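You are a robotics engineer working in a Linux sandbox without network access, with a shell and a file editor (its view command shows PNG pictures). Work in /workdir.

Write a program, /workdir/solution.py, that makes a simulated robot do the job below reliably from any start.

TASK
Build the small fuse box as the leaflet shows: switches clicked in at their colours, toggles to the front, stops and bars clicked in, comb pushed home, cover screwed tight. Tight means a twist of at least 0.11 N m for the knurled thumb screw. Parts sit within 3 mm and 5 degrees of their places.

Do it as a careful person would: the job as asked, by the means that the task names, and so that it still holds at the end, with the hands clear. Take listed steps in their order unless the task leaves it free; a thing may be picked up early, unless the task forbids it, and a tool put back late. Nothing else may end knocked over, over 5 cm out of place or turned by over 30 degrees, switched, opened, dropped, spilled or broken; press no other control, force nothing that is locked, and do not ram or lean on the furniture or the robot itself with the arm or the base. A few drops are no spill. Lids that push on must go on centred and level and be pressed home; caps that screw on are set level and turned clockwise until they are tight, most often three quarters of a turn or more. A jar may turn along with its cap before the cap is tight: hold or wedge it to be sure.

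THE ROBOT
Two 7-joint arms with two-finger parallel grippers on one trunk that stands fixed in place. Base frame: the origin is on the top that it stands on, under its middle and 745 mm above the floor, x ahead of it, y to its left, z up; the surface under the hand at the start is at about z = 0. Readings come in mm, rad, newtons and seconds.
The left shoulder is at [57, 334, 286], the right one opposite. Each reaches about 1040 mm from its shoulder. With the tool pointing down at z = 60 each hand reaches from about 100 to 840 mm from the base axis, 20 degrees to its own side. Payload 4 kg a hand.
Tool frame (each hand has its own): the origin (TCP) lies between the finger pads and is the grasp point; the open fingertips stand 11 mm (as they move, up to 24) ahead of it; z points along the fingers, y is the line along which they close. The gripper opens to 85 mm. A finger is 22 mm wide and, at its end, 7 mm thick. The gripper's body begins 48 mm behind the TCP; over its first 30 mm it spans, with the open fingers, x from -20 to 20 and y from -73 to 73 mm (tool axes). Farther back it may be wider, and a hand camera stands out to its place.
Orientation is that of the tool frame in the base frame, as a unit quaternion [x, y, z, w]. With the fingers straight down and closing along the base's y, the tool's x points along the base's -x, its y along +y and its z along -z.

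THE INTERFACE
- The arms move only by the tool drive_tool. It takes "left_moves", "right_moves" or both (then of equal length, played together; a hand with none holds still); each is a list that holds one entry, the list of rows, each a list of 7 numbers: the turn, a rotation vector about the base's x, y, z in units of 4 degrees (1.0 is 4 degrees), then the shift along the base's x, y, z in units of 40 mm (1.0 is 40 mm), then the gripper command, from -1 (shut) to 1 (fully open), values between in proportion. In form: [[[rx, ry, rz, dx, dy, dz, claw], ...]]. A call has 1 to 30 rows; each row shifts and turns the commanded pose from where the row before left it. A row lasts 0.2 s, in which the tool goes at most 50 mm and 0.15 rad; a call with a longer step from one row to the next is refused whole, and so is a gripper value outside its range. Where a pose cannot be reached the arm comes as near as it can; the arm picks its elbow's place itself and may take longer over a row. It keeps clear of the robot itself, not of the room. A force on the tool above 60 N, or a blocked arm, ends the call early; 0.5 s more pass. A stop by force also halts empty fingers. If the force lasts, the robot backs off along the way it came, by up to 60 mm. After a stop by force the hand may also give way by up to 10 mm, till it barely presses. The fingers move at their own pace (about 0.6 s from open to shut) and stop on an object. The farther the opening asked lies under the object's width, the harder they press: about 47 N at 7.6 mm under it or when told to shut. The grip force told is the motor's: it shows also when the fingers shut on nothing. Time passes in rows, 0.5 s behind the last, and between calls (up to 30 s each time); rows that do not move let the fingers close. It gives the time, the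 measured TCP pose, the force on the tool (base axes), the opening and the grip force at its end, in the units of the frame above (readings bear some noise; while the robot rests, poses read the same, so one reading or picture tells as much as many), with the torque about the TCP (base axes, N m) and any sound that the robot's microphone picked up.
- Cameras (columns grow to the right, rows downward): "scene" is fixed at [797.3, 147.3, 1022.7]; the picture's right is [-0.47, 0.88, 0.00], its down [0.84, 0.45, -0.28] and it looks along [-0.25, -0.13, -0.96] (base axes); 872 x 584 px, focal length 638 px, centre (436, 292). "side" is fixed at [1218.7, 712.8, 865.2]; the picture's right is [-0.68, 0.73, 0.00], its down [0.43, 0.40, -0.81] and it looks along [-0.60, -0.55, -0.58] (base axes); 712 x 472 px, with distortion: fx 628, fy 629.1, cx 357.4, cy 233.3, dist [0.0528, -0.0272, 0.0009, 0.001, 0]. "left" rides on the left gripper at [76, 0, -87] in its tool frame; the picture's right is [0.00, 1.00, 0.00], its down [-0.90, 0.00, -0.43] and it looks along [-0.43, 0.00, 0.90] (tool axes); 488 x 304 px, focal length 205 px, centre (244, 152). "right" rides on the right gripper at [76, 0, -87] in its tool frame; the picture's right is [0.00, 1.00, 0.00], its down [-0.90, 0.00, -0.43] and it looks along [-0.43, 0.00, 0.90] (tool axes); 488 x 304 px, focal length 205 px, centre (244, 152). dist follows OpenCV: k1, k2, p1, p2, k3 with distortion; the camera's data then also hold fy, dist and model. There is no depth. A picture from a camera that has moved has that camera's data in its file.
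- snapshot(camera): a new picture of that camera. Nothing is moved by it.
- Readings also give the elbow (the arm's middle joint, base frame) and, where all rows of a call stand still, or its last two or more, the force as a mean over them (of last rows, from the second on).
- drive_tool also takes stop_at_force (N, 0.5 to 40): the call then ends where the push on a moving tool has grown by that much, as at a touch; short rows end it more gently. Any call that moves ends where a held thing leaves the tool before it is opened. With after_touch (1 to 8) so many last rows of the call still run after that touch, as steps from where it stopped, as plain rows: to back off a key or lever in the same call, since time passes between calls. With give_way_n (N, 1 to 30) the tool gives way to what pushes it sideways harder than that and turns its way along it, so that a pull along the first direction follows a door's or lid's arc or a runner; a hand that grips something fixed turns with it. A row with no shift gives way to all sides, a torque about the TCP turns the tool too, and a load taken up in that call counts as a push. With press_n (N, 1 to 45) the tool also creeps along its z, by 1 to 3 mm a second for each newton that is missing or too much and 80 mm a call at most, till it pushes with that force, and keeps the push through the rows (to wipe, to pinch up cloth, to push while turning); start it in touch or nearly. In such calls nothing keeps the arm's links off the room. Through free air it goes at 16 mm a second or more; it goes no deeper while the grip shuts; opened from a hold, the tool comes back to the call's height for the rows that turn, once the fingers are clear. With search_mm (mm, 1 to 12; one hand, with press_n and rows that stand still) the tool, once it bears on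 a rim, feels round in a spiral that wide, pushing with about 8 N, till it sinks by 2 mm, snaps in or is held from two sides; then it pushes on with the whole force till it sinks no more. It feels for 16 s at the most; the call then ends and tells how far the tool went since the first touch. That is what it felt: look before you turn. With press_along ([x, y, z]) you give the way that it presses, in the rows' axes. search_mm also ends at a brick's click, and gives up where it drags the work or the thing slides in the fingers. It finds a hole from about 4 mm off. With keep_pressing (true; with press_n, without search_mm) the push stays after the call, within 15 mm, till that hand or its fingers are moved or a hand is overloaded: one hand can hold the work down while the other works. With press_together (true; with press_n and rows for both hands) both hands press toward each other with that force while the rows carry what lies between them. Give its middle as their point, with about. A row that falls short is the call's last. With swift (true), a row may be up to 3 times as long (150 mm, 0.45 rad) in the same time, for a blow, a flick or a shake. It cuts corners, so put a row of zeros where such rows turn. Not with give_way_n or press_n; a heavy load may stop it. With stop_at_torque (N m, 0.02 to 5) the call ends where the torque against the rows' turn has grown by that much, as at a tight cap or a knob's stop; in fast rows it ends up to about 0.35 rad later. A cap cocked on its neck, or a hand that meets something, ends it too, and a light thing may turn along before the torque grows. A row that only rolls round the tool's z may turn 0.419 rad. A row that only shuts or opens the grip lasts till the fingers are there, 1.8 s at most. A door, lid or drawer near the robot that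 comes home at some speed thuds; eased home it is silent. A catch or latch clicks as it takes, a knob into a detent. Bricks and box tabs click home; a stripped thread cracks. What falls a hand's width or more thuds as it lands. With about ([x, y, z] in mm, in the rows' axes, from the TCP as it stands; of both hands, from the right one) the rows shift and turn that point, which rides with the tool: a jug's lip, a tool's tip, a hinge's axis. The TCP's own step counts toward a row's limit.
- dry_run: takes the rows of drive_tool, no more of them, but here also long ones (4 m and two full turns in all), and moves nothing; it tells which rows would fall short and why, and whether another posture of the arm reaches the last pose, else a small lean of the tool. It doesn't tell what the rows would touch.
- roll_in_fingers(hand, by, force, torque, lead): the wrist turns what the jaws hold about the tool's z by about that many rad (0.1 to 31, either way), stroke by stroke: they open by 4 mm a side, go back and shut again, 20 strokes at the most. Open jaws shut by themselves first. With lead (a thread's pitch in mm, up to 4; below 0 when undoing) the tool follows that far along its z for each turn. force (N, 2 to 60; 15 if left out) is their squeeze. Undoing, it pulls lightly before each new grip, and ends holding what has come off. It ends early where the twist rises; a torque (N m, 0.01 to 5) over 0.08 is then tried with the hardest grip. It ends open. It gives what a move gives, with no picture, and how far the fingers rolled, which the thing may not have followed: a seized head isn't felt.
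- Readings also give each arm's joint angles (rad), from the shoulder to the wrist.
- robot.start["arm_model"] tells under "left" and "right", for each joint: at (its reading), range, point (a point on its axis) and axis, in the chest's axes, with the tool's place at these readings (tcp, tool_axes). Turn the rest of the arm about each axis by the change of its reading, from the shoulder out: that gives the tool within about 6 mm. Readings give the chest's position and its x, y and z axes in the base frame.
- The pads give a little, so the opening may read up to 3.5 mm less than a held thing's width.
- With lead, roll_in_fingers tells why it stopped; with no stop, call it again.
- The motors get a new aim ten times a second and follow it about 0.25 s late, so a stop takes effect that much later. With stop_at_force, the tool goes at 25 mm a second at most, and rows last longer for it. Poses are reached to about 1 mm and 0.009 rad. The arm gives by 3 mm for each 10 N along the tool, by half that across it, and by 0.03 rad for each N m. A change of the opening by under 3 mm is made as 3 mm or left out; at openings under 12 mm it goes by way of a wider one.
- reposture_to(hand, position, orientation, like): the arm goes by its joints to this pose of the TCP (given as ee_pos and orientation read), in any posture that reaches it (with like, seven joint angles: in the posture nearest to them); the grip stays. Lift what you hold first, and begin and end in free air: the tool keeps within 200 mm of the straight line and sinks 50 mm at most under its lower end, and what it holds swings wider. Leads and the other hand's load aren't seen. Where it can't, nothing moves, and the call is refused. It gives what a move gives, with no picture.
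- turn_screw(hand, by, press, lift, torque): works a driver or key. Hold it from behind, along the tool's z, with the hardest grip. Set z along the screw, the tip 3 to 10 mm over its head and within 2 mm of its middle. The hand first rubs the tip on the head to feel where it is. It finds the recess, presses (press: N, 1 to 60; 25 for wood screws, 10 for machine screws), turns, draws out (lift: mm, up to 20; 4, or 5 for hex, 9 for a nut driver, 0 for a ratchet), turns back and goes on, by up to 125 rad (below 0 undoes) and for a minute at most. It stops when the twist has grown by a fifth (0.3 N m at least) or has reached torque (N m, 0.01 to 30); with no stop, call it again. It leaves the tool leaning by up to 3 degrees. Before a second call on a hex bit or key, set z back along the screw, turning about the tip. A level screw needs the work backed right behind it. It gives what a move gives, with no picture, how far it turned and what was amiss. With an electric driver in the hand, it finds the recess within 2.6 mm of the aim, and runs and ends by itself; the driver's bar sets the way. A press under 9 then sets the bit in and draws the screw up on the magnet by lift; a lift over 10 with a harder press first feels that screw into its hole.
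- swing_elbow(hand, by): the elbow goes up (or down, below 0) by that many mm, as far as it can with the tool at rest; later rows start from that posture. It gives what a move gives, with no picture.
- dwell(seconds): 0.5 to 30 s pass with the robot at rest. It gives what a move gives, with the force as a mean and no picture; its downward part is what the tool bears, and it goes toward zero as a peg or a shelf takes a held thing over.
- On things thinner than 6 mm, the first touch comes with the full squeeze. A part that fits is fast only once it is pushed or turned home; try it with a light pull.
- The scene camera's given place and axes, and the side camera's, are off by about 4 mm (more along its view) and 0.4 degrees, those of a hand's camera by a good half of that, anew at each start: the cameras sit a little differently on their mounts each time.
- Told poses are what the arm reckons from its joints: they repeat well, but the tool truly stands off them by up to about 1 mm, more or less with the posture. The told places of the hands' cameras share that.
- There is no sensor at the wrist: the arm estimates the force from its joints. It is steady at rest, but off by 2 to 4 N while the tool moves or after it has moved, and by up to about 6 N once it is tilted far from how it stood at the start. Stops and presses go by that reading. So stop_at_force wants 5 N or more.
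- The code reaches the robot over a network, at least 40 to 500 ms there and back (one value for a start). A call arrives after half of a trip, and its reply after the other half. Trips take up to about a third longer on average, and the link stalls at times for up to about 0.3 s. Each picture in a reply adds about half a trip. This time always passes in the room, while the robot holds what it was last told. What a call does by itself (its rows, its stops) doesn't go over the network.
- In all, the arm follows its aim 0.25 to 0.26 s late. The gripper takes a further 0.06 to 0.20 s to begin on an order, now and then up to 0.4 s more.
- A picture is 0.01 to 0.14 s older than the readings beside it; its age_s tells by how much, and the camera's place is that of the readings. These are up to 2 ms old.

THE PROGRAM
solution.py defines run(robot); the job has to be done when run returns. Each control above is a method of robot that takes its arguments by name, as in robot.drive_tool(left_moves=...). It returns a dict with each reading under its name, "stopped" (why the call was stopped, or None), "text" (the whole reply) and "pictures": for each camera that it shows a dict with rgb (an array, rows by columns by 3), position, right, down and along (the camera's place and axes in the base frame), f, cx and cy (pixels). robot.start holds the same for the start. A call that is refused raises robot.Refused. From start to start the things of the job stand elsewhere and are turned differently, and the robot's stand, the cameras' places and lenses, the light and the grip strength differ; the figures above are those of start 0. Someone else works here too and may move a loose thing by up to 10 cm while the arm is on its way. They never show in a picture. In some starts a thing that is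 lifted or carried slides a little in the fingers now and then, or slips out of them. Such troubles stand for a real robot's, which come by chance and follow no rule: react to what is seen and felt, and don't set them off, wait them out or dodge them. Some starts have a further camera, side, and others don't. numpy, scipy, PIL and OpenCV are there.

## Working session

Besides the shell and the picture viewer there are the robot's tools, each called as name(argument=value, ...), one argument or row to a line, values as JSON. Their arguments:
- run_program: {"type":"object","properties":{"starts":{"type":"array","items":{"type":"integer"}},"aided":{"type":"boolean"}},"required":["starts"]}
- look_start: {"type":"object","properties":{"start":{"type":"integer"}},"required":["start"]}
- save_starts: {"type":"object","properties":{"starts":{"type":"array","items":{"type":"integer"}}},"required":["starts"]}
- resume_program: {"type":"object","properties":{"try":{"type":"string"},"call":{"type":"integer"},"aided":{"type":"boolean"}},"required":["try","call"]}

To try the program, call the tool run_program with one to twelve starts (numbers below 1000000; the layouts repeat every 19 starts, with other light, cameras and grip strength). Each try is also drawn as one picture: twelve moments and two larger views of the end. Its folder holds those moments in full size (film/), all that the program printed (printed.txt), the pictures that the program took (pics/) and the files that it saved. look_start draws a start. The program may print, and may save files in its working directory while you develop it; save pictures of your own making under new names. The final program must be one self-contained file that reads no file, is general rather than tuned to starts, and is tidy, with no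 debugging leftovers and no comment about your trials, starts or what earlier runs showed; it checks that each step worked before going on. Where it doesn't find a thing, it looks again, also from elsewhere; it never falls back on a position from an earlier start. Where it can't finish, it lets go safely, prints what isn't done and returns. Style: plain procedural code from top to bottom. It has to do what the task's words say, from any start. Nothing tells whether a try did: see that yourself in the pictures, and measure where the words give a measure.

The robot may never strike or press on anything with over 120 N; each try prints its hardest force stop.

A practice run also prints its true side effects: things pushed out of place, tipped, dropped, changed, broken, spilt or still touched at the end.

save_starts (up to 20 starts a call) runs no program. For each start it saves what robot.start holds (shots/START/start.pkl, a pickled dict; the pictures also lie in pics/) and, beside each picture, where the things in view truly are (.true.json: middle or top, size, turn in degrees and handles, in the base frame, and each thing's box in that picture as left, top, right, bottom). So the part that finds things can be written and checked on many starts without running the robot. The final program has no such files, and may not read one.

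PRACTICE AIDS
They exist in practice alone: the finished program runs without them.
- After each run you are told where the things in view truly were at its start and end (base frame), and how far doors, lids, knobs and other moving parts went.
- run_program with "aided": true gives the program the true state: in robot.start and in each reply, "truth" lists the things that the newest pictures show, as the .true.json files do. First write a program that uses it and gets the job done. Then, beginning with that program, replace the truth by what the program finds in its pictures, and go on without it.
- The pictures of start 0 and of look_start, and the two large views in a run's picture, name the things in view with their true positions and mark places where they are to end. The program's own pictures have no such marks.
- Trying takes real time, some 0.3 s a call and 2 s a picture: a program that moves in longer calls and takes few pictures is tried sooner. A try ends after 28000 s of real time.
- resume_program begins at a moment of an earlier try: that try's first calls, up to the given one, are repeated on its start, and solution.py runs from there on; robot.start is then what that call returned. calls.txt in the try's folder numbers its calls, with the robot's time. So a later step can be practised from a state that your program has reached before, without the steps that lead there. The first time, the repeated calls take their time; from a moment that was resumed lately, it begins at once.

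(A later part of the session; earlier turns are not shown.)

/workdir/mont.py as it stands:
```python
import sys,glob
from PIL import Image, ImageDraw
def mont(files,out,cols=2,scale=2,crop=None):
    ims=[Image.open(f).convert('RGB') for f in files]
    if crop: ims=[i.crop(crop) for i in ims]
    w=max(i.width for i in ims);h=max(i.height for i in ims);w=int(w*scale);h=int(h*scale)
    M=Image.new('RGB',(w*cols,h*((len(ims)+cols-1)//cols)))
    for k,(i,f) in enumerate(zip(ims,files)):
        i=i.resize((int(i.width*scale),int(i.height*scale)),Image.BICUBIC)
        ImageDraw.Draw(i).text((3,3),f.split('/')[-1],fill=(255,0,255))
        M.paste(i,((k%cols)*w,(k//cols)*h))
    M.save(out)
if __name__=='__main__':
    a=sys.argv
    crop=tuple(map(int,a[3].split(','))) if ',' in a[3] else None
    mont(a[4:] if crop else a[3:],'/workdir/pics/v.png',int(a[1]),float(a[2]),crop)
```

View /workdir/pics/v.png

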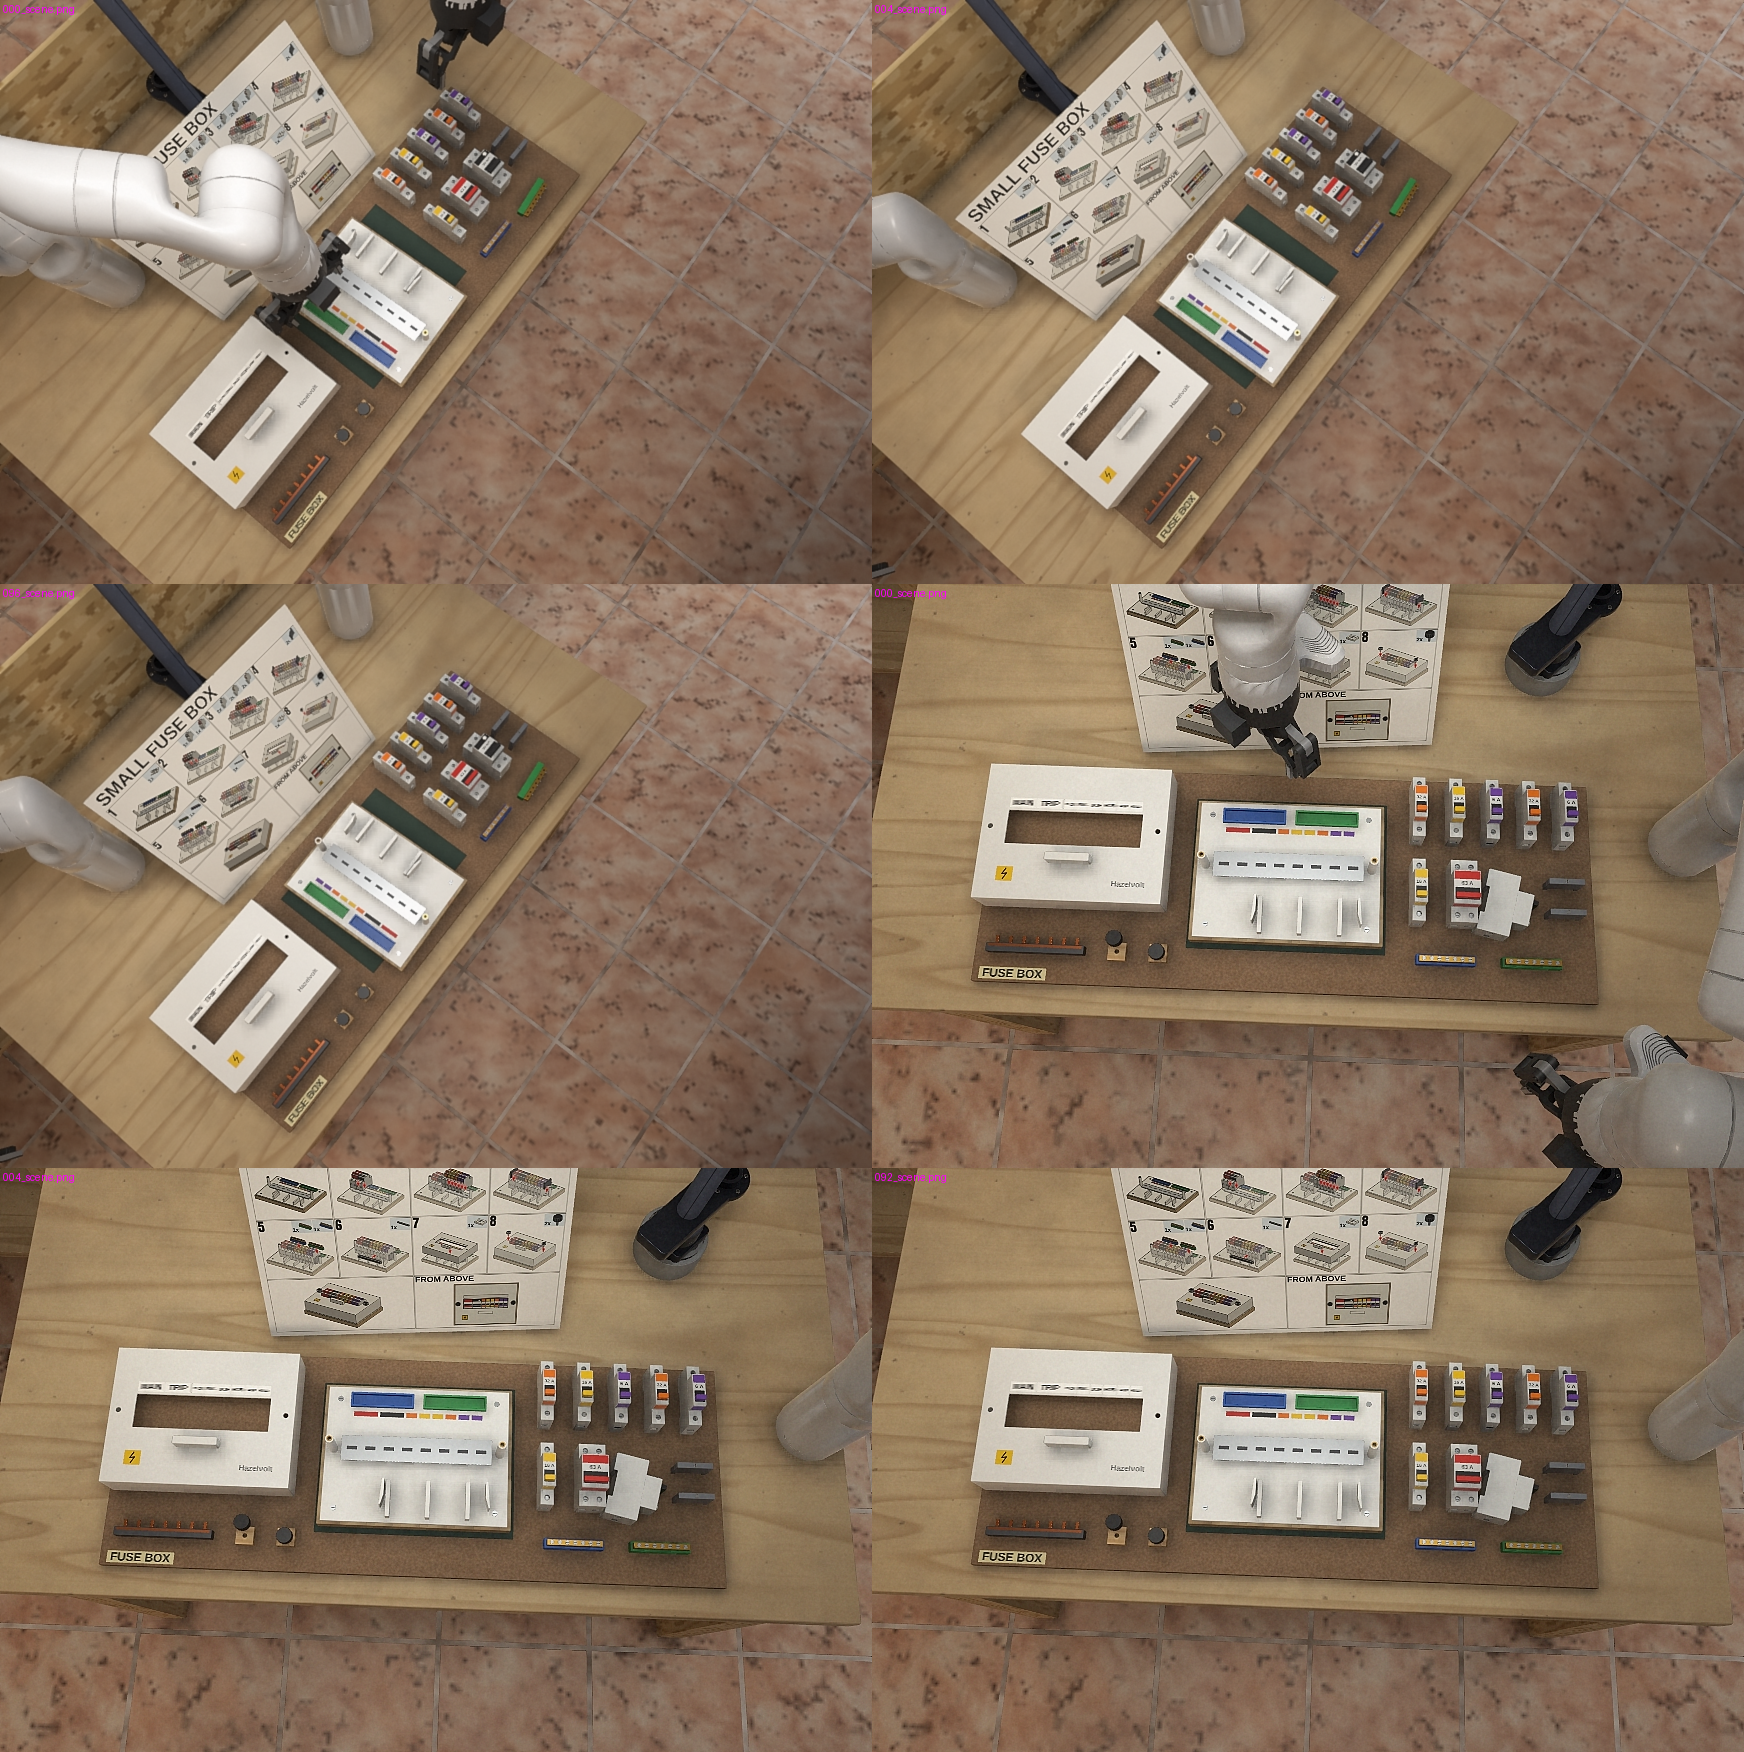

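run_program(
  starts=[0,3,4,5,6,7,9,13,14,16,18,27],
  aided=true,
)

```text
start 0: the program ran to its end; ended at 147 s after 78 calls; force stops 0; side effects: none; picture: runs/022_start0/film.png
truly, at the start (base frame, mm): fuse box base middle [453.0, -91.0, 46.0], turned 179.0 degrees; busbar comb middle [554.0, -395.0, 16.0], turned 90.0 degrees; fuse box cover middle [407.0, -350.0, 43.0], turned 90.0 degrees; main switch middle [467.0, 175.0, 46.0], turned 90.0 degrees; earth trip middle [467.0, 243.0, 46.0], turned 90.0 degrees; orange breaker middle [350.0, 115.0, 46.0], turned 90.0 degrees; yellow breaker middle [350.0, 165.0, 46.0], turned 90.0 degrees; yellow breaker middle [467.0, 115.0, 46.0], turned 90.0 degrees; orange breaker middle [350.0, 265.0, 46.0], turned 90.0 degrees; purple breaker middle [350.0, 215.0, 46.0], turned 90.0 degrees; purple breaker middle [350.0, 315.0, 46.0], turned 90.0 degrees; rail end stop middle [446.0, 315.0, 26.0], turned -180.0 degrees; rail end stop middle [488.0, 315.0, 26.0], turned 180.0 degrees; neutral bar middle [555.0, 155.0, 20.0], turned 90.0 degrees; earth bar middle [555.0, 270.0, 20.0], turned 90.0 degrees; knurled thumb screw middle [560.0, -285.0, 23.0], turned 90.0 degrees
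truly, at the end (base frame, mm): fuse box base middle [453.0, -91.0, 46.0], turned 179.0 degrees; busbar comb middle [554.0, -395.0, 16.0], turned 90.0 degrees; fuse box cover middle [407.0, -350.0, 43.0], turned 90.0 degrees; main switch middle [467.0, 175.0, 46.0], turned 90.0 degrees; earth trip middle [467.0, 243.0, 46.0], turned 90.0 degrees; orange breaker middle [350.0, 115.0, 46.0], turned 90.0 degrees; yellow breaker middle [350.0, 165.0, 46.0], turned 90.0 degrees; yellow breaker middle [467.0, 115.0, 46.0], turned 90.0 degrees; orange breaker middle [350.0, 265.0, 46.0], turned 90.0 degrees; purple breaker middle [350.0, 215.0, 46.0], turned 90.0 degrees; purple breaker middle [350.0, 315.0, 46.0], turned 90.0 degrees; rail end stop middle [446.0, 315.0, 26.0], turned -180.0 degrees; rail end stop middle [488.0, 315.0, 26.0], turned 180.0 degrees; neutral bar middle [555.0, 155.0, 20.0], turned 90.0 degrees; earth bar middle [555.0, 270.0, 20.0], turned 90.0 degrees; knurled thumb screw middle [560.0, -285.0, 23.0], turned 90.0 degrees

start 3: the program ran to its end; ended at 157 s after 74 calls; force stops 0; side effects: none; picture: runs/022_start3/film.png
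truly, at the start (base frame, mm): fuse box base middle [503.0, -21.0, 46.0], turned 133.0 degrees; busbar comb middle [325.0, -318.0, 16.0], turned 45.0 degrees; fuse box cover middle [252.0, -182.0, 43.0], turned 45.0 degrees; main switch middle [666.0, 147.0, 46.0], turned 45.0 degrees; earth trip middle [714.0, 195.0, 46.0], turned 45.0 degrees; orange breaker middle [541.0, 187.0, 46.0], turned 45.0 degrees; yellow breaker middle [576.0, 223.0, 46.0], turned 45.0 degrees; yellow breaker middle [624.0, 105.0, 46.0], turned 45.0 degrees; orange breaker middle [647.0, 294.0, 46.0], turned 45.0 degrees; purple breaker middle [612.0, 258.0, 46.0], turned 45.0 degrees; purple breaker middle [682.0, 329.0, 46.0], turned 45.0 degrees; rail end stop middle [750.0, 261.0, 26.0], turned 135.0 degrees; rail end stop middle [780.0, 231.0, 26.0], turned 135.0 degrees; neutral bar middle [714.0, 71.0, 20.0], turned 45.0 degrees; earth bar middle [814.0, 146.0, 16.0], turned 78.0 degrees; knurled thumb screw middle [407.0, -244.0, 23.0], turned 45.0 degrees
truly, at the end (base frame, mm): fuse box base middle [503.0, -21.0, 46.0], turned 133.0 degrees; busbar comb middle [325.0, -318.0, 16.0], turned 45.0 degrees; fuse box cover middle [252.0, -182.0, 43.0], turned 45.0 degrees; main switch middle [666.0, 147.0, 46.0], turned 45.0 degrees; earth trip middle [714.0, 195.0, 46.0], turned 45.0 degrees; orange breaker middle [541.0, 187.0, 46.0], turned 45.0 degrees; yellow breaker middle [576.0, 223.0, 46.0], turned 45.0 degrees; yellow breaker middle [624.0, 105.0, 46.0], turned 45.0 degrees; orange breaker middle [647.0, 294.0, 46.0], turned 45.0 degrees; purple breaker middle [612.0, 258.0, 46.0], turned 45.0 degrees; purple breaker middle [682.0, 329.0, 46.0], turned 45.0 degrees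; rail end stop middle [750.0, 261.0, 26.0], turned 135.0 degrees; rail end stop middle [780.0, 231.0, 26.0], turned 135.0 degrees; neutral bar middle [714.0, 71.0, 20.0], turned 45.0 degrees; earth bar middle [814.0, 146.0, 16.0], turned 78.0 degrees; knurled thumb screw middle [407.0, -244.0, 23.0], turned 45.0 degrees
left 198.05083970038342 [-0.02  0.   -0.04 -0.    0.04  0.   -0.01] []
skip rail end stop

start 4: the program ran to its end; ended at 210 s after 78 calls; force stops 0; side effects: none; picture: runs/022_start4/film.png
truly, at the start (base frame, mm): fuse box base middle [506.0, -99.0, 46.0], turned -98.0 degrees; busbar comb middle [554.0, -445.0, 16.0], turned 90.0 degrees; fuse box cover middle [407.0, -400.0, 43.0], turned 90.0 degrees; main switch middle [467.0, 125.0, 46.0], turned 90.0 degrees; earth trip middle [555.0, 309.0, 27.0], turned 77.0 degrees; orange breaker middle [350.0, 65.0, 46.0], turned 90.0 degrees; yellow breaker middle [350.0, 115.0, 46.0], turned 90.0 degrees; yellow breaker middle [467.0, 65.0, 46.0], turned 90.0 degrees; orange breaker middle [350.0, 215.0, 46.0], turned 90.0 degrees; purple breaker middle [350.0, 165.0, 46.0], turned 90.0 degrees; purple breaker middle [350.0, 265.0, 46.0], turned 90.0 degrees; rail end stop middle [446.0, 265.0, 26.0], turned 180.0 degrees; rail end stop middle [488.0, 265.0, 26.0], turned 180.0 degrees; neutral bar middle [555.0, 105.0, 20.0], turned 90.0 degrees; earth bar middle [555.0, 220.0, 20.0], turned 90.0 degrees; knurled thumb screw middle [526.0, -338.0, 20.0], turned 92.0 degrees
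truly, at the end (base frame, mm): fuse box base middle [506.0, -99.0, 46.0], turned -98.0 degrees; busbar comb middle [554.0, -445.0, 16.0], turned 90.0 degrees; fuse box cover middle [407.0, -400.0, 43.0], turned 90.0 degrees; main switch middle [467.0, 125.0, 46.0], turned 90.0 degrees; earth trip middle [555.0, 309.0, 27.0], turned 77.0 degrees; orange breaker middle [350.0, 65.0, 46.0], turned 90.0 degrees; yellow breaker middle [350.0, 115.0, 46.0], turned 90.0 degrees; yellow breaker middle [467.0, 65.0, 46.0], turned 90.0 degrees; orange breaker middle [350.0, 215.0, 46.0], turned 90.0 degrees; purple breaker middle [350.0, 165.0, 46.0], turned 90.0 degrees; purple breaker middle [350.0, 265.0, 46.0], turned 90.0 degrees; rail end stop middle [446.0, 265.0, 26.0], turned 180.0 degrees; rail end stop middle [488.0, 265.0, 26.0], turned 180.0 degrees; neutral bar middle [555.0, 105.0, 20.0], turned 90.0 degrees; earth bar middle [555.0, 220.0, 20.0], turned 90.0 degrees; knurled thumb screw middle [526.0, -338.0, 20.0], turned 92.0 degrees

start 5: the program ran to its end; ended at 129 s after 74 calls; force stops 0; side effects: none; picture: runs/022_start5/film.png
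truly, at the start (base frame, mm): fuse box base middle [483.0, -2.0, 46.0], turned 45.0 degrees; busbar comb middle [325.0, -318.0, 16.0], turned 45.0 degrees; fuse box cover middle [252.0, -182.0, 43.0], turned 45.0 degrees; main switch middle [666.0, 147.0, 46.0], turned 45.0 degrees; earth trip middle [714.0, 195.0, 46.0], turned 45.0 degrees; orange breaker middle [541.0, 187.0, 46.0], turned 45.0 degrees; yellow breaker middle [576.0, 223.0, 46.0], turned 45.0 degrees; yellow breaker middle [624.0, 105.0, 46.0], turned 45.0 degrees; orange breaker middle [647.0, 294.0, 46.0], turned 45.0 degrees; purple breaker middle [612.0, 258.0, 46.0], turned 45.0 degrees; purple breaker middle [682.0, 329.0, 46.0], turned 45.0 degrees; rail end stop middle [750.0, 261.0, 26.0], turned 135.0 degrees; rail end stop middle [780.0, 231.0, 26.0], turned 135.0 degrees; neutral bar middle [725.0, 59.0, 16.0], turned -90.0 degrees; earth bar middle [795.0, 152.0, 20.0], turned 45.0 degrees; knurled thumb screw middle [407.0, -244.0, 23.0], turned 45.0 degrees
truly, at the end (base frame, mm): fuse box base middle [483.0, -2.0, 46.0], turned 45.0 degrees; busbar comb middle [325.0, -318.0, 16.0], turned 45.0 degrees; fuse box cover middle [252.0, -182.0, 43.0], turned 45.0 degrees; main switch middle [666.0, 147.0, 46.0], turned 45.0 degrees; earth trip middle [714.0, 195.0, 46.0], turned 45.0 degrees; orange breaker middle [541.0, 187.0, 46.0], turned 45.0 degrees; yellow breaker middle [576.0, 223.0, 46.0], turned 45.0 degrees; yellow breaker middle [624.0, 105.0, 46.0], turned 45.0 degrees; orange breaker middle [647.0, 294.0, 46.0], turned 45.0 degrees; purple breaker middle [612.0, 258.0, 46.0], turned 45.0 degrees; purple breaker middle [682.0, 329.0, 46.0], turned 45.0 degrees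; rail end stop middle [750.0, 261.0, 26.0], turned 135.0 degrees; rail end stop middle [780.0, 231.0, 26.0], turned 135.0 degrees; neutral bar middle [725.0, 59.0, 16.0], turned -90.0 degrees; earth bar middle [795.0, 152.0, 20.0], turned 45.0 degrees; knurled thumb screw middle [407.0, -244.0, 23.0], turned 45.0 degrees
skip rail end stop

start 6: the program ran to its end; ended at 149 s after 74 calls; force stops 0; side effects: none; picture: runs/022_start6/film.png
truly, at the start (base frame, mm): fuse box base middle [469.0, 20.0, 46.0], turned 130.0 degrees; busbar comb middle [325.0, -318.0, 16.0], turned 45.0 degrees; fuse box cover middle [252.0, -182.0, 43.0], turned 45.0 degrees; main switch middle [666.0, 147.0, 46.0], turned 45.0 degrees; earth trip middle [714.0, 195.0, 46.0], turned 45.0 degrees; orange breaker middle [541.0, 187.0, 46.0], turned 45.0 degrees; yellow breaker middle [576.0, 223.0, 46.0], turned 45.0 degrees; yellow breaker middle [624.0, 105.0, 46.0], turned 45.0 degrees; orange breaker middle [647.0, 293.0, 46.0], turned 45.0 degrees; purple breaker middle [612.0, 258.0, 46.0], turned 45.0 degrees; purple breaker middle [682.0, 329.0, 46.0], turned 45.0 degrees; rail end stop middle [750.0, 261.0, 26.0], turned 135.0 degrees; rail end stop middle [780.0, 231.0, 26.0], turned 135.0 degrees; neutral bar middle [719.0, 52.0, 16.0], turned 85.0 degrees; earth bar middle [795.0, 152.0, 20.0], turned 45.0 degrees; knurled thumb screw middle [417.0, -259.0, 22.0], turned -107.0 degrees
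truly, at the end (base frame, mm): fuse box base middle [469.0, 20.0, 46.0], turned 130.0 degrees; busbar comb middle [325.0, -318.0, 16.0], turned 45.0 degrees; fuse box cover middle [252.0, -182.0, 43.0], turned 45.0 degrees; main switch middle [666.0, 147.0, 46.0], turned 45.0 degrees; earth trip middle [714.0, 195.0, 46.0], turned 45.0 degrees; orange breaker middle [541.0, 187.0, 46.0], turned 45.0 degrees; yellow breaker middle [576.0, 223.0, 46.0], turned 45.0 degrees; yellow breaker middle [624.0, 105.0, 46.0], turned 45.0 degrees; orange breaker middle [647.0, 293.0, 46.0], turned 45.0 degrees; purple breaker middle [612.0, 258.0, 46.0], turned 45.0 degrees; purple breaker middle [682.0, 329.0, 46.0], turned 45.0 degrees; rail end stop middle [750.0, 261.0, 26.0], turned 135.0 degrees; rail end stop middle [780.0, 231.0, 26.0], turned 135.0 degrees; neutral bar middle [719.0, 52.0, 16.0], turned 85.0 degrees; earth bar middle [795.0, 152.0, 20.0], turned 45.0 degrees; knurled thumb screw middle [417.0, -259.0, 22.0], turned -107.0 degrees
skip rail end stop

start 7: the program ran to its end; ended at 164 s after 74 calls; force stops 0; side effects: none; picture: runs/022_start7/film.png
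truly, at the start (base frame, mm): fuse box base middle [521.0, -41.0, 46.0], turned 131.0 degrees; busbar comb middle [325.0, -318.0, 16.0], turned 45.0 degrees; fuse box cover middle [252.0, -182.0, 43.0], turned 45.0 degrees; main switch middle [666.0, 147.0, 46.0], turned 45.0 degrees; earth trip middle [714.0, 195.0, 46.0], turned 45.0 degrees; orange breaker middle [541.0, 187.0, 46.0], turned 45.0 degrees; yellow breaker middle [576.0, 223.0, 46.0], turned 45.0 degrees; yellow breaker middle [624.0, 105.0, 46.0], turned 45.0 degrees; orange breaker middle [647.0, 294.0, 46.0], turned 45.0 degrees; purple breaker middle [612.0, 258.0, 46.0], turned 45.0 degrees; purple breaker middle [682.0, 329.0, 46.0], turned 45.0 degrees; rail end stop middle [750.0, 261.0, 26.0], turned 135.0 degrees; rail end stop middle [780.0, 231.0, 26.0], turned 135.0 degrees; neutral bar middle [714.0, 71.0, 20.0], turned 45.0 degrees; earth bar middle [795.0, 152.0, 20.0], turned 45.0 degrees; knurled thumb screw middle [407.0, -244.0, 23.0], turned 45.0 degrees
truly, at the end (base frame, mm): fuse box base middle [521.0, -41.0, 46.0], turned 131.0 degrees; busbar comb middle [325.0, -318.0, 16.0], turned 45.0 degrees; fuse box cover middle [252.0, -182.0, 43.0], turned 45.0 degrees; main switch middle [666.0, 147.0, 46.0], turned 45.0 degrees; earth trip middle [714.0, 195.0, 46.0], turned 45.0 degrees; orange breaker middle [541.0, 187.0, 46.0], turned 45.0 degrees; yellow breaker middle [576.0, 223.0, 46.0], turned 45.0 degrees; yellow breaker middle [624.0, 105.0, 46.0], turned 45.0 degrees; orange breaker middle [647.0, 294.0, 46.0], turned 45.0 degrees; purple breaker middle [612.0, 258.0, 46.0], turned 45.0 degrees; purple breaker middle [682.0, 329.0, 46.0], turned 45.0 degrees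; rail end stop middle [750.0, 261.0, 26.0], turned 135.0 degrees; rail end stop middle [780.0, 231.0, 26.0], turned 135.0 degrees; neutral bar middle [714.0, 71.0, 20.0], turned 45.0 degrees; earth bar middle [795.0, 152.0, 20.0], turned 45.0 degrees; knurled thumb screw middle [407.0, -244.0, 23.0], turned 45.0 degrees
left 196.95279499028535 [-0.    0.   -0.   -0.01  0.    0.01 -0.  ] []
skip rail end stop

start 9: the program ran to its end; ended at 142 s after 74 calls; force stops 0; side effects: none; picture: runs/022_start9/film.png
truly, at the start (base frame, mm): fuse box base middle [508.0, -11.0, 46.0], turned 46.0 degrees; busbar comb middle [325.0, -318.0, 16.0], turned 45.0 degrees; fuse box cover middle [252.0, -182.0, 43.0], turned 45.0 degrees; main switch middle [666.0, 147.0, 46.0], turned 45.0 degrees; earth trip middle [714.0, 195.0, 46.0], turned 45.0 degrees; orange breaker middle [541.0, 187.0, 46.0], turned 45.0 degrees; yellow breaker middle [576.0, 223.0, 46.0], turned 45.0 degrees; yellow breaker middle [624.0, 105.0, 46.0], turned 45.0 degrees; orange breaker middle [647.0, 293.0, 46.0], turned 45.0 degrees; purple breaker middle [612.0, 258.0, 46.0], turned 45.0 degrees; purple breaker middle [682.0, 329.0, 46.0], turned 45.0 degrees; rail end stop middle [750.0, 261.0, 26.0], turned 135.0 degrees; rail end stop middle [780.0, 231.0, 26.0], turned 135.0 degrees; neutral bar middle [714.0, 71.0, 20.0], turned 45.0 degrees; earth bar middle [795.0, 152.0, 20.0], turned 45.0 degrees; knurled thumb screw middle [407.0, -244.0, 23.0], turned 45.0 degrees
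truly, at the end (base frame, mm): fuse box base middle [508.0, -11.0, 46.0], turned 46.0 degrees; busbar comb middle [325.0, -318.0, 16.0], turned 45.0 degrees; fuse box cover middle [252.0, -182.0, 43.0], turned 45.0 degrees; main switch middle [666.0, 147.0, 46.0], turned 45.0 degrees; earth trip middle [714.0, 195.0, 46.0], turned 45.0 degrees; orange breaker middle [541.0, 187.0, 46.0], turned 45.0 degrees; yellow breaker middle [576.0, 223.0, 46.0], turned 45.0 degrees; yellow breaker middle [624.0, 105.0, 46.0], turned 45.0 degrees; orange breaker middle [647.0, 293.0, 46.0], turned 45.0 degrees; purple breaker middle [612.0, 258.0, 46.0], turned 45.0 degrees; purple breaker middle [682.0, 329.0, 46.0], turned 45.0 degrees; rail end stop middle [750.0, 261.0, 26.0], turned 135.0 degrees; rail end stop middle [780.0, 231.0, 26.0], turned 135.0 degrees; neutral bar middle [714.0, 71.0, 20.0], turned 45.0 degrees; earth bar middle [795.0, 152.0, 20.0], turned 45.0 degrees; knurled thumb screw middle [407.0, -244.0, 23.0], turned 45.0 degrees
skip rail end stop

start 13: the program ran to its end; ended at 169 s after 78 calls; force stops 0; side effects: none; picture: runs/022_start13/film.png
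truly, at the start (base frame, mm): fuse box base middle [461.0, -99.0, 46.0], turned -1.0 degrees; busbar comb middle [554.0, -395.0, 16.0], turned 90.0 degrees; fuse box cover middle [407.0, -350.0, 43.0], turned 90.0 degrees; main switch middle [467.0, 175.0, 46.0], turned 90.0 degrees; earth trip middle [467.0, 243.0, 46.0], turned 90.0 degrees; orange breaker middle [350.0, 115.0, 46.0], turned 90.0 degrees; yellow breaker middle [350.0, 165.0, 46.0], turned 90.0 degrees; yellow breaker middle [467.0, 115.0, 46.0], turned 90.0 degrees; orange breaker middle [350.0, 265.0, 46.0], turned 90.0 degrees; purple breaker middle [350.0, 215.0, 46.0], turned 90.0 degrees; purple breaker middle [350.0, 315.0, 46.0], turned 90.0 degrees; rail end stop middle [446.0, 315.0, 26.0], turned 180.0 degrees; rail end stop middle [488.0, 315.0, 26.0], turned 180.0 degrees; neutral bar middle [555.0, 155.0, 20.0], turned 90.0 degrees; earth bar middle [555.0, 270.0, 20.0], turned 90.0 degrees; knurled thumb screw middle [570.0, -265.0, 22.0], turned -93.0 degrees
truly, at the end (base frame, mm): fuse box base middle [461.0, -99.0, 46.0], turned -1.0 degrees; busbar comb middle [554.0, -395.0, 16.0], turned 90.0 degrees; fuse box cover middle [407.0, -350.0, 43.0], turned 90.0 degrees; main switch middle [467.0, 175.0, 46.0], turned 90.0 degrees; earth trip middle [467.0, 243.0, 46.0], turned 90.0 degrees; orange breaker middle [350.0, 115.0, 46.0], turned 90.0 degrees; yellow breaker middle [350.0, 165.0, 46.0], turned 90.0 degrees; yellow breaker middle [467.0, 115.0, 46.0], turned 90.0 degrees; orange breaker middle [350.0, 265.0, 46.0], turned 90.0 degrees; purple breaker middle [350.0, 215.0, 46.0], turned 90.0 degrees; purple breaker middle [350.0, 315.0, 46.0], turned 90.0 degrees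; rail end stop middle [446.0, 315.0, 26.0], turned 180.0 degrees; rail end stop middle [488.0, 315.0, 26.0], turned 180.0 degrees; neutral bar middle [555.0, 155.0, 20.0], turned 90.0 degrees; earth bar middle [555.0, 270.0, 20.0], turned 90.0 degrees; knurled thumb screw middle [570.0, -265.0, 22.0], turned -93.0 degrees

start 14: the program ran to its end; ended at 155 s after 78 calls; force stops 0; side effects: none; picture: runs/022_start14/film.png
truly, at the start (base frame, mm): fuse box base middle [443.0, -160.0, 46.0], turned 90.0 degrees; busbar comb middle [554.0, -495.0, 16.0], turned 90.0 degrees; fuse box cover middle [407.0, -450.0, 43.0], turned 90.0 degrees; main switch middle [467.0, 75.0, 46.0], turned 90.0 degrees; earth trip middle [467.0, 143.0, 46.0], turned 90.0 degrees; orange breaker middle [350.0, 15.0, 46.0], turned 90.0 degrees; yellow breaker middle [350.0, 65.0, 46.0], turned 90.0 degrees; yellow breaker middle [467.0, 15.0, 46.0], turned 90.0 degrees; orange breaker middle [350.0, 165.0, 46.0], turned 90.0 degrees; purple breaker middle [350.0, 115.0, 46.0], turned 90.0 degrees; purple breaker middle [350.0, 215.0, 46.0], turned 90.0 degrees; rail end stop middle [446.0, 215.0, 26.0], turned 180.0 degrees; rail end stop middle [488.0, 215.0, 26.0], turned 180.0 degrees; neutral bar middle [570.0, 75.0, 16.0], turned 158.0 degrees; earth bar middle [555.0, 170.0, 20.0], turned 90.0 degrees; knurled thumb screw middle [560.0, -385.0, 23.0], turned 90.0 degrees
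truly, at the end (base frame, mm): fuse box base middle [443.0, -160.0, 46.0], turned 90.0 degrees; busbar comb middle [554.0, -495.0, 16.0], turned 90.0 degrees; fuse box cover middle [407.0, -450.0, 43.0], turned 90.0 degrees; main switch middle [467.0, 75.0, 46.0], turned 90.0 degrees; earth trip middle [467.0, 143.0, 46.0], turned 90.0 degrees; orange breaker middle [350.0, 15.0, 46.0], turned 90.0 degrees; yellow breaker middle [350.0, 65.0, 46.0], turned 90.0 degrees; yellow breaker middle [467.0, 15.0, 46.0], turned 90.0 degrees; orange breaker middle [350.0, 165.0, 46.0], turned 90.0 degrees; purple breaker middle [350.0, 115.0, 46.0], turned 90.0 degrees; purple breaker middle [350.0, 215.0, 46.0], turned 90.0 degrees; rail end stop middle [446.0, 215.0, 26.0], turned 180.0 degrees; rail end stop middle [488.0, 215.0, 26.0], turned 180.0 degrees; neutral bar middle [570.0, 75.0, 16.0], turned 158.0 degrees; earth bar middle [555.0, 170.0, 20.0], turned 90.0 degrees; knurled thumb screw middle [560.0, -385.0, 23.0], turned 90.0 degrees

start 16: the program ran to its end; ended at 177 s after 78 calls; force stops 0; side effects: none; picture: runs/022_start16/film.png
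truly, at the start (base frame, mm): fuse box base middle [461.0, 27.0, 46.0], turned 14.0 degrees; busbar comb middle [570.0, -275.0, 16.0], turned 55.0 degrees; fuse box cover middle [407.0, -250.0, 43.0], turned 90.0 degrees; main switch middle [467.0, 275.0, 46.0], turned 90.0 degrees; earth trip middle [467.0, 343.0, 46.0], turned 90.0 degrees; orange breaker middle [350.0, 215.0, 46.0], turned 90.0 degrees; yellow breaker middle [350.0, 265.0, 46.0], turned 90.0 degrees; yellow breaker middle [467.0, 215.0, 46.0], turned 90.0 degrees; orange breaker middle [350.0, 365.0, 46.0], turned 90.0 degrees; purple breaker middle [350.0, 315.0, 46.0], turned 90.0 degrees; purple breaker middle [350.0, 415.0, 46.0], turned 90.0 degrees; rail end stop middle [446.0, 415.0, 26.0], turned 180.0 degrees; rail end stop middle [488.0, 415.0, 26.0], turned 180.0 degrees; neutral bar middle [568.0, 246.0, 16.0], turned 55.0 degrees; earth bar middle [555.0, 370.0, 20.0], turned 90.0 degrees; knurled thumb screw middle [560.0, -185.0, 23.0], turned 90.0 degrees
truly, at the end (base frame, mm): fuse box base middle [461.0, 27.0, 46.0], turned 14.0 degrees; busbar comb middle [570.0, -275.0, 16.0], turned 55.0 degrees; fuse box cover middle [407.0, -250.0, 43.0], turned 90.0 degrees; main switch middle [467.0, 275.0, 46.0], turned 90.0 degrees; earth trip middle [467.0, 343.0, 46.0], turned 90.0 degrees; orange breaker middle [350.0, 215.0, 46.0], turned 90.0 degrees; yellow breaker middle [350.0, 265.0, 46.0], turned 90.0 degrees; yellow breaker middle [467.0, 215.0, 46.0], turned 90.0 degrees; orange breaker middle [350.0, 365.0, 46.0], turned 90.0 degrees; purple breaker middle [350.0, 315.0, 46.0], turned 90.0 degrees; purple breaker middle [350.0, 415.0, 46.0], turned 90.0 degrees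; rail end stop middle [446.0, 415.0, 26.0], turned 180.0 degrees; rail end stop middle [488.0, 415.0, 26.0], turned 180.0 degrees; neutral bar middle [568.0, 246.0, 16.0], turned 55.0 degrees; earth bar middle [555.0, 370.0, 20.0], turned 90.0 degrees; knurled thumb screw middle [560.0, -185.0, 23.0], turned 90.0 degrees

start 18: the program ran to its end; ended at 150 s after 74 calls; force stops 0; side effects: none; picture: runs/022_start18/film.png
truly, at the start (base frame, mm): fuse box base middle [483.0, -2.0, 46.0], turned 45.0 degrees; busbar comb middle [325.0, -318.0, 16.0], turned 45.0 degrees; fuse box cover middle [251.0, -202.0, 43.0], turned -135.0 degrees; main switch middle [666.0, 147.0, 46.0], turned 45.0 degrees; earth trip middle [714.0, 195.0, 46.0], turned 45.0 degrees; orange breaker middle [541.0, 187.0, 46.0], turned 45.0 degrees; yellow breaker middle [576.0, 223.0, 46.0], turned 45.0 degrees; yellow breaker middle [624.0, 105.0, 46.0], turned 45.0 degrees; orange breaker middle [647.0, 293.0, 46.0], turned 45.0 degrees; purple breaker middle [612.0, 258.0, 46.0], turned 45.0 degrees; purple breaker middle [682.0, 329.0, 46.0], turned 45.0 degrees; rail end stop middle [750.0, 261.0, 26.0], turned 135.0 degrees; rail end stop middle [780.0, 231.0, 26.0], turned 135.0 degrees; neutral bar middle [714.0, 71.0, 20.0], turned 45.0 degrees; earth bar middle [795.0, 152.0, 20.0], turned 45.0 degrees; knurled thumb screw middle [407.0, -244.0, 23.0], turned 45.0 degrees
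truly, at the end (base frame, mm): fuse box base middle [483.0, -2.0, 46.0], turned 45.0 degrees; busbar comb middle [325.0, -318.0, 16.0], turned 45.0 degrees; fuse box cover middle [251.0, -202.0, 43.0], turned -135.0 degrees; main switch middle [666.0, 147.0, 46.0], turned 45.0 degrees; earth trip middle [714.0, 195.0, 46.0], turned 45.0 degrees; orange breaker middle [541.0, 187.0, 46.0], turned 45.0 degrees; yellow breaker middle [576.0, 223.0, 46.0], turned 45.0 degrees; yellow breaker middle [624.0, 105.0, 46.0], turned 45.0 degrees; orange breaker middle [647.0, 293.0, 46.0], turned 45.0 degrees; purple breaker middle [612.0, 258.0, 46.0], turned 45.0 degrees; purple breaker middle [682.0, 329.0, 46.0], turned 45.0 degrees; rail end stop middle [750.0, 261.0, 26.0], turned 135.0 degrees; rail end stop middle [780.0, 231.0, 26.0], turned 135.0 degrees; neutral bar middle [714.0, 71.0, 20.0], turned 45.0 degrees; earth bar middle [795.0, 152.0, 20.0], turned 45.0 degrees; knurled thumb screw middle [407.0, -244.0, 23.0], turned 45.0 degrees
skip rail end stop

start 27: the program ran to its end; ended at 179 s after 78 calls; force stops 0; side effects: none; picture: runs/022_start27/film.png
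truly, at the start (base frame, mm): fuse box base middle [469.0, 77.0, 46.0], turned -177.0 degrees; busbar comb middle [554.0, -295.0, 16.0], turned 90.0 degrees; fuse box cover middle [407.0, -250.0, 43.0], turned 90.0 degrees; main switch middle [467.0, 275.0, 46.0], turned 90.0 degrees; earth trip middle [467.0, 343.0, 46.0], turned 90.0 degrees; orange breaker middle [350.0, 215.0, 46.0], turned 90.0 degrees; yellow breaker middle [350.0, 265.0, 46.0], turned 90.0 degrees; yellow breaker middle [467.0, 215.0, 46.0], turned 90.0 degrees; orange breaker middle [350.0, 365.0, 46.0], turned 90.0 degrees; purple breaker middle [350.0, 315.0, 46.0], turned 90.0 degrees; purple breaker middle [350.0, 415.0, 46.0], turned 90.0 degrees; rail end stop middle [446.0, 415.0, 26.0], turned 180.0 degrees; rail end stop middle [488.0, 415.0, 26.0], turned 180.0 degrees; neutral bar middle [555.0, 255.0, 20.0], turned 90.0 degrees; earth bar middle [555.0, 370.0, 20.0], turned 90.0 degrees; knurled thumb screw middle [560.0, -185.0, 23.0], turned 90.0 degrees
truly, at the end (base frame, mm): fuse box base middle [469.0, 77.0, 46.0], turned -177.0 degrees; busbar comb middle [554.0, -295.0, 16.0], turned 90.0 degrees; fuse box cover middle [407.0, -250.0, 43.0], turned 90.0 degrees; main switch middle [467.0, 275.0, 46.0], turned 90.0 degrees; earth trip middle [467.0, 343.0, 46.0], turned 90.0 degrees; orange breaker middle [350.0, 215.0, 46.0], turned 90.0 degrees; yellow breaker middle [350.0, 265.0, 46.0], turned 90.0 degrees; yellow breaker middle [467.0, 215.0, 46.0], turned 90.0 degrees; orange breaker middle [350.0, 365.0, 46.0], turned 90.0 degrees; purple breaker middle [350.0, 315.0, 46.0], turned 90.0 degrees; purple breaker middle [350.0, 415.0, 46.0], turned 90.0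 degrees; rail end stop middle [446.0, 415.0, 26.0], turned 180.0 degrees; rail end stop middle [488.0, 415.0, 26.0], turned 180.0 degrees; neutral bar middle [555.0, 255.0, 20.0], turned 90.0 degrees; earth bar middle [555.0, 370.0, 20.0], turned 90.0 degrees; knurled thumb screw middle [560.0, -185.0, 23.0], turned 90.0 degrees
```

```bash
cd /workdir
python mont.py 4 0.9 $(ls runs/022_start4/pics/*left.png | tail -n +2 | sed -n '1p;3p;4p;6p;7p;9p;10p;11p') $(ls runs/022_start27/pics/*right.png | tail -n +2| head -4)  $(ls runs/022_start13/pics/*right.png | tail -n +2| head -4) $(ls runs/022_start6/pics/*left.png | tail -n 4)
```

```text
(no output)
```

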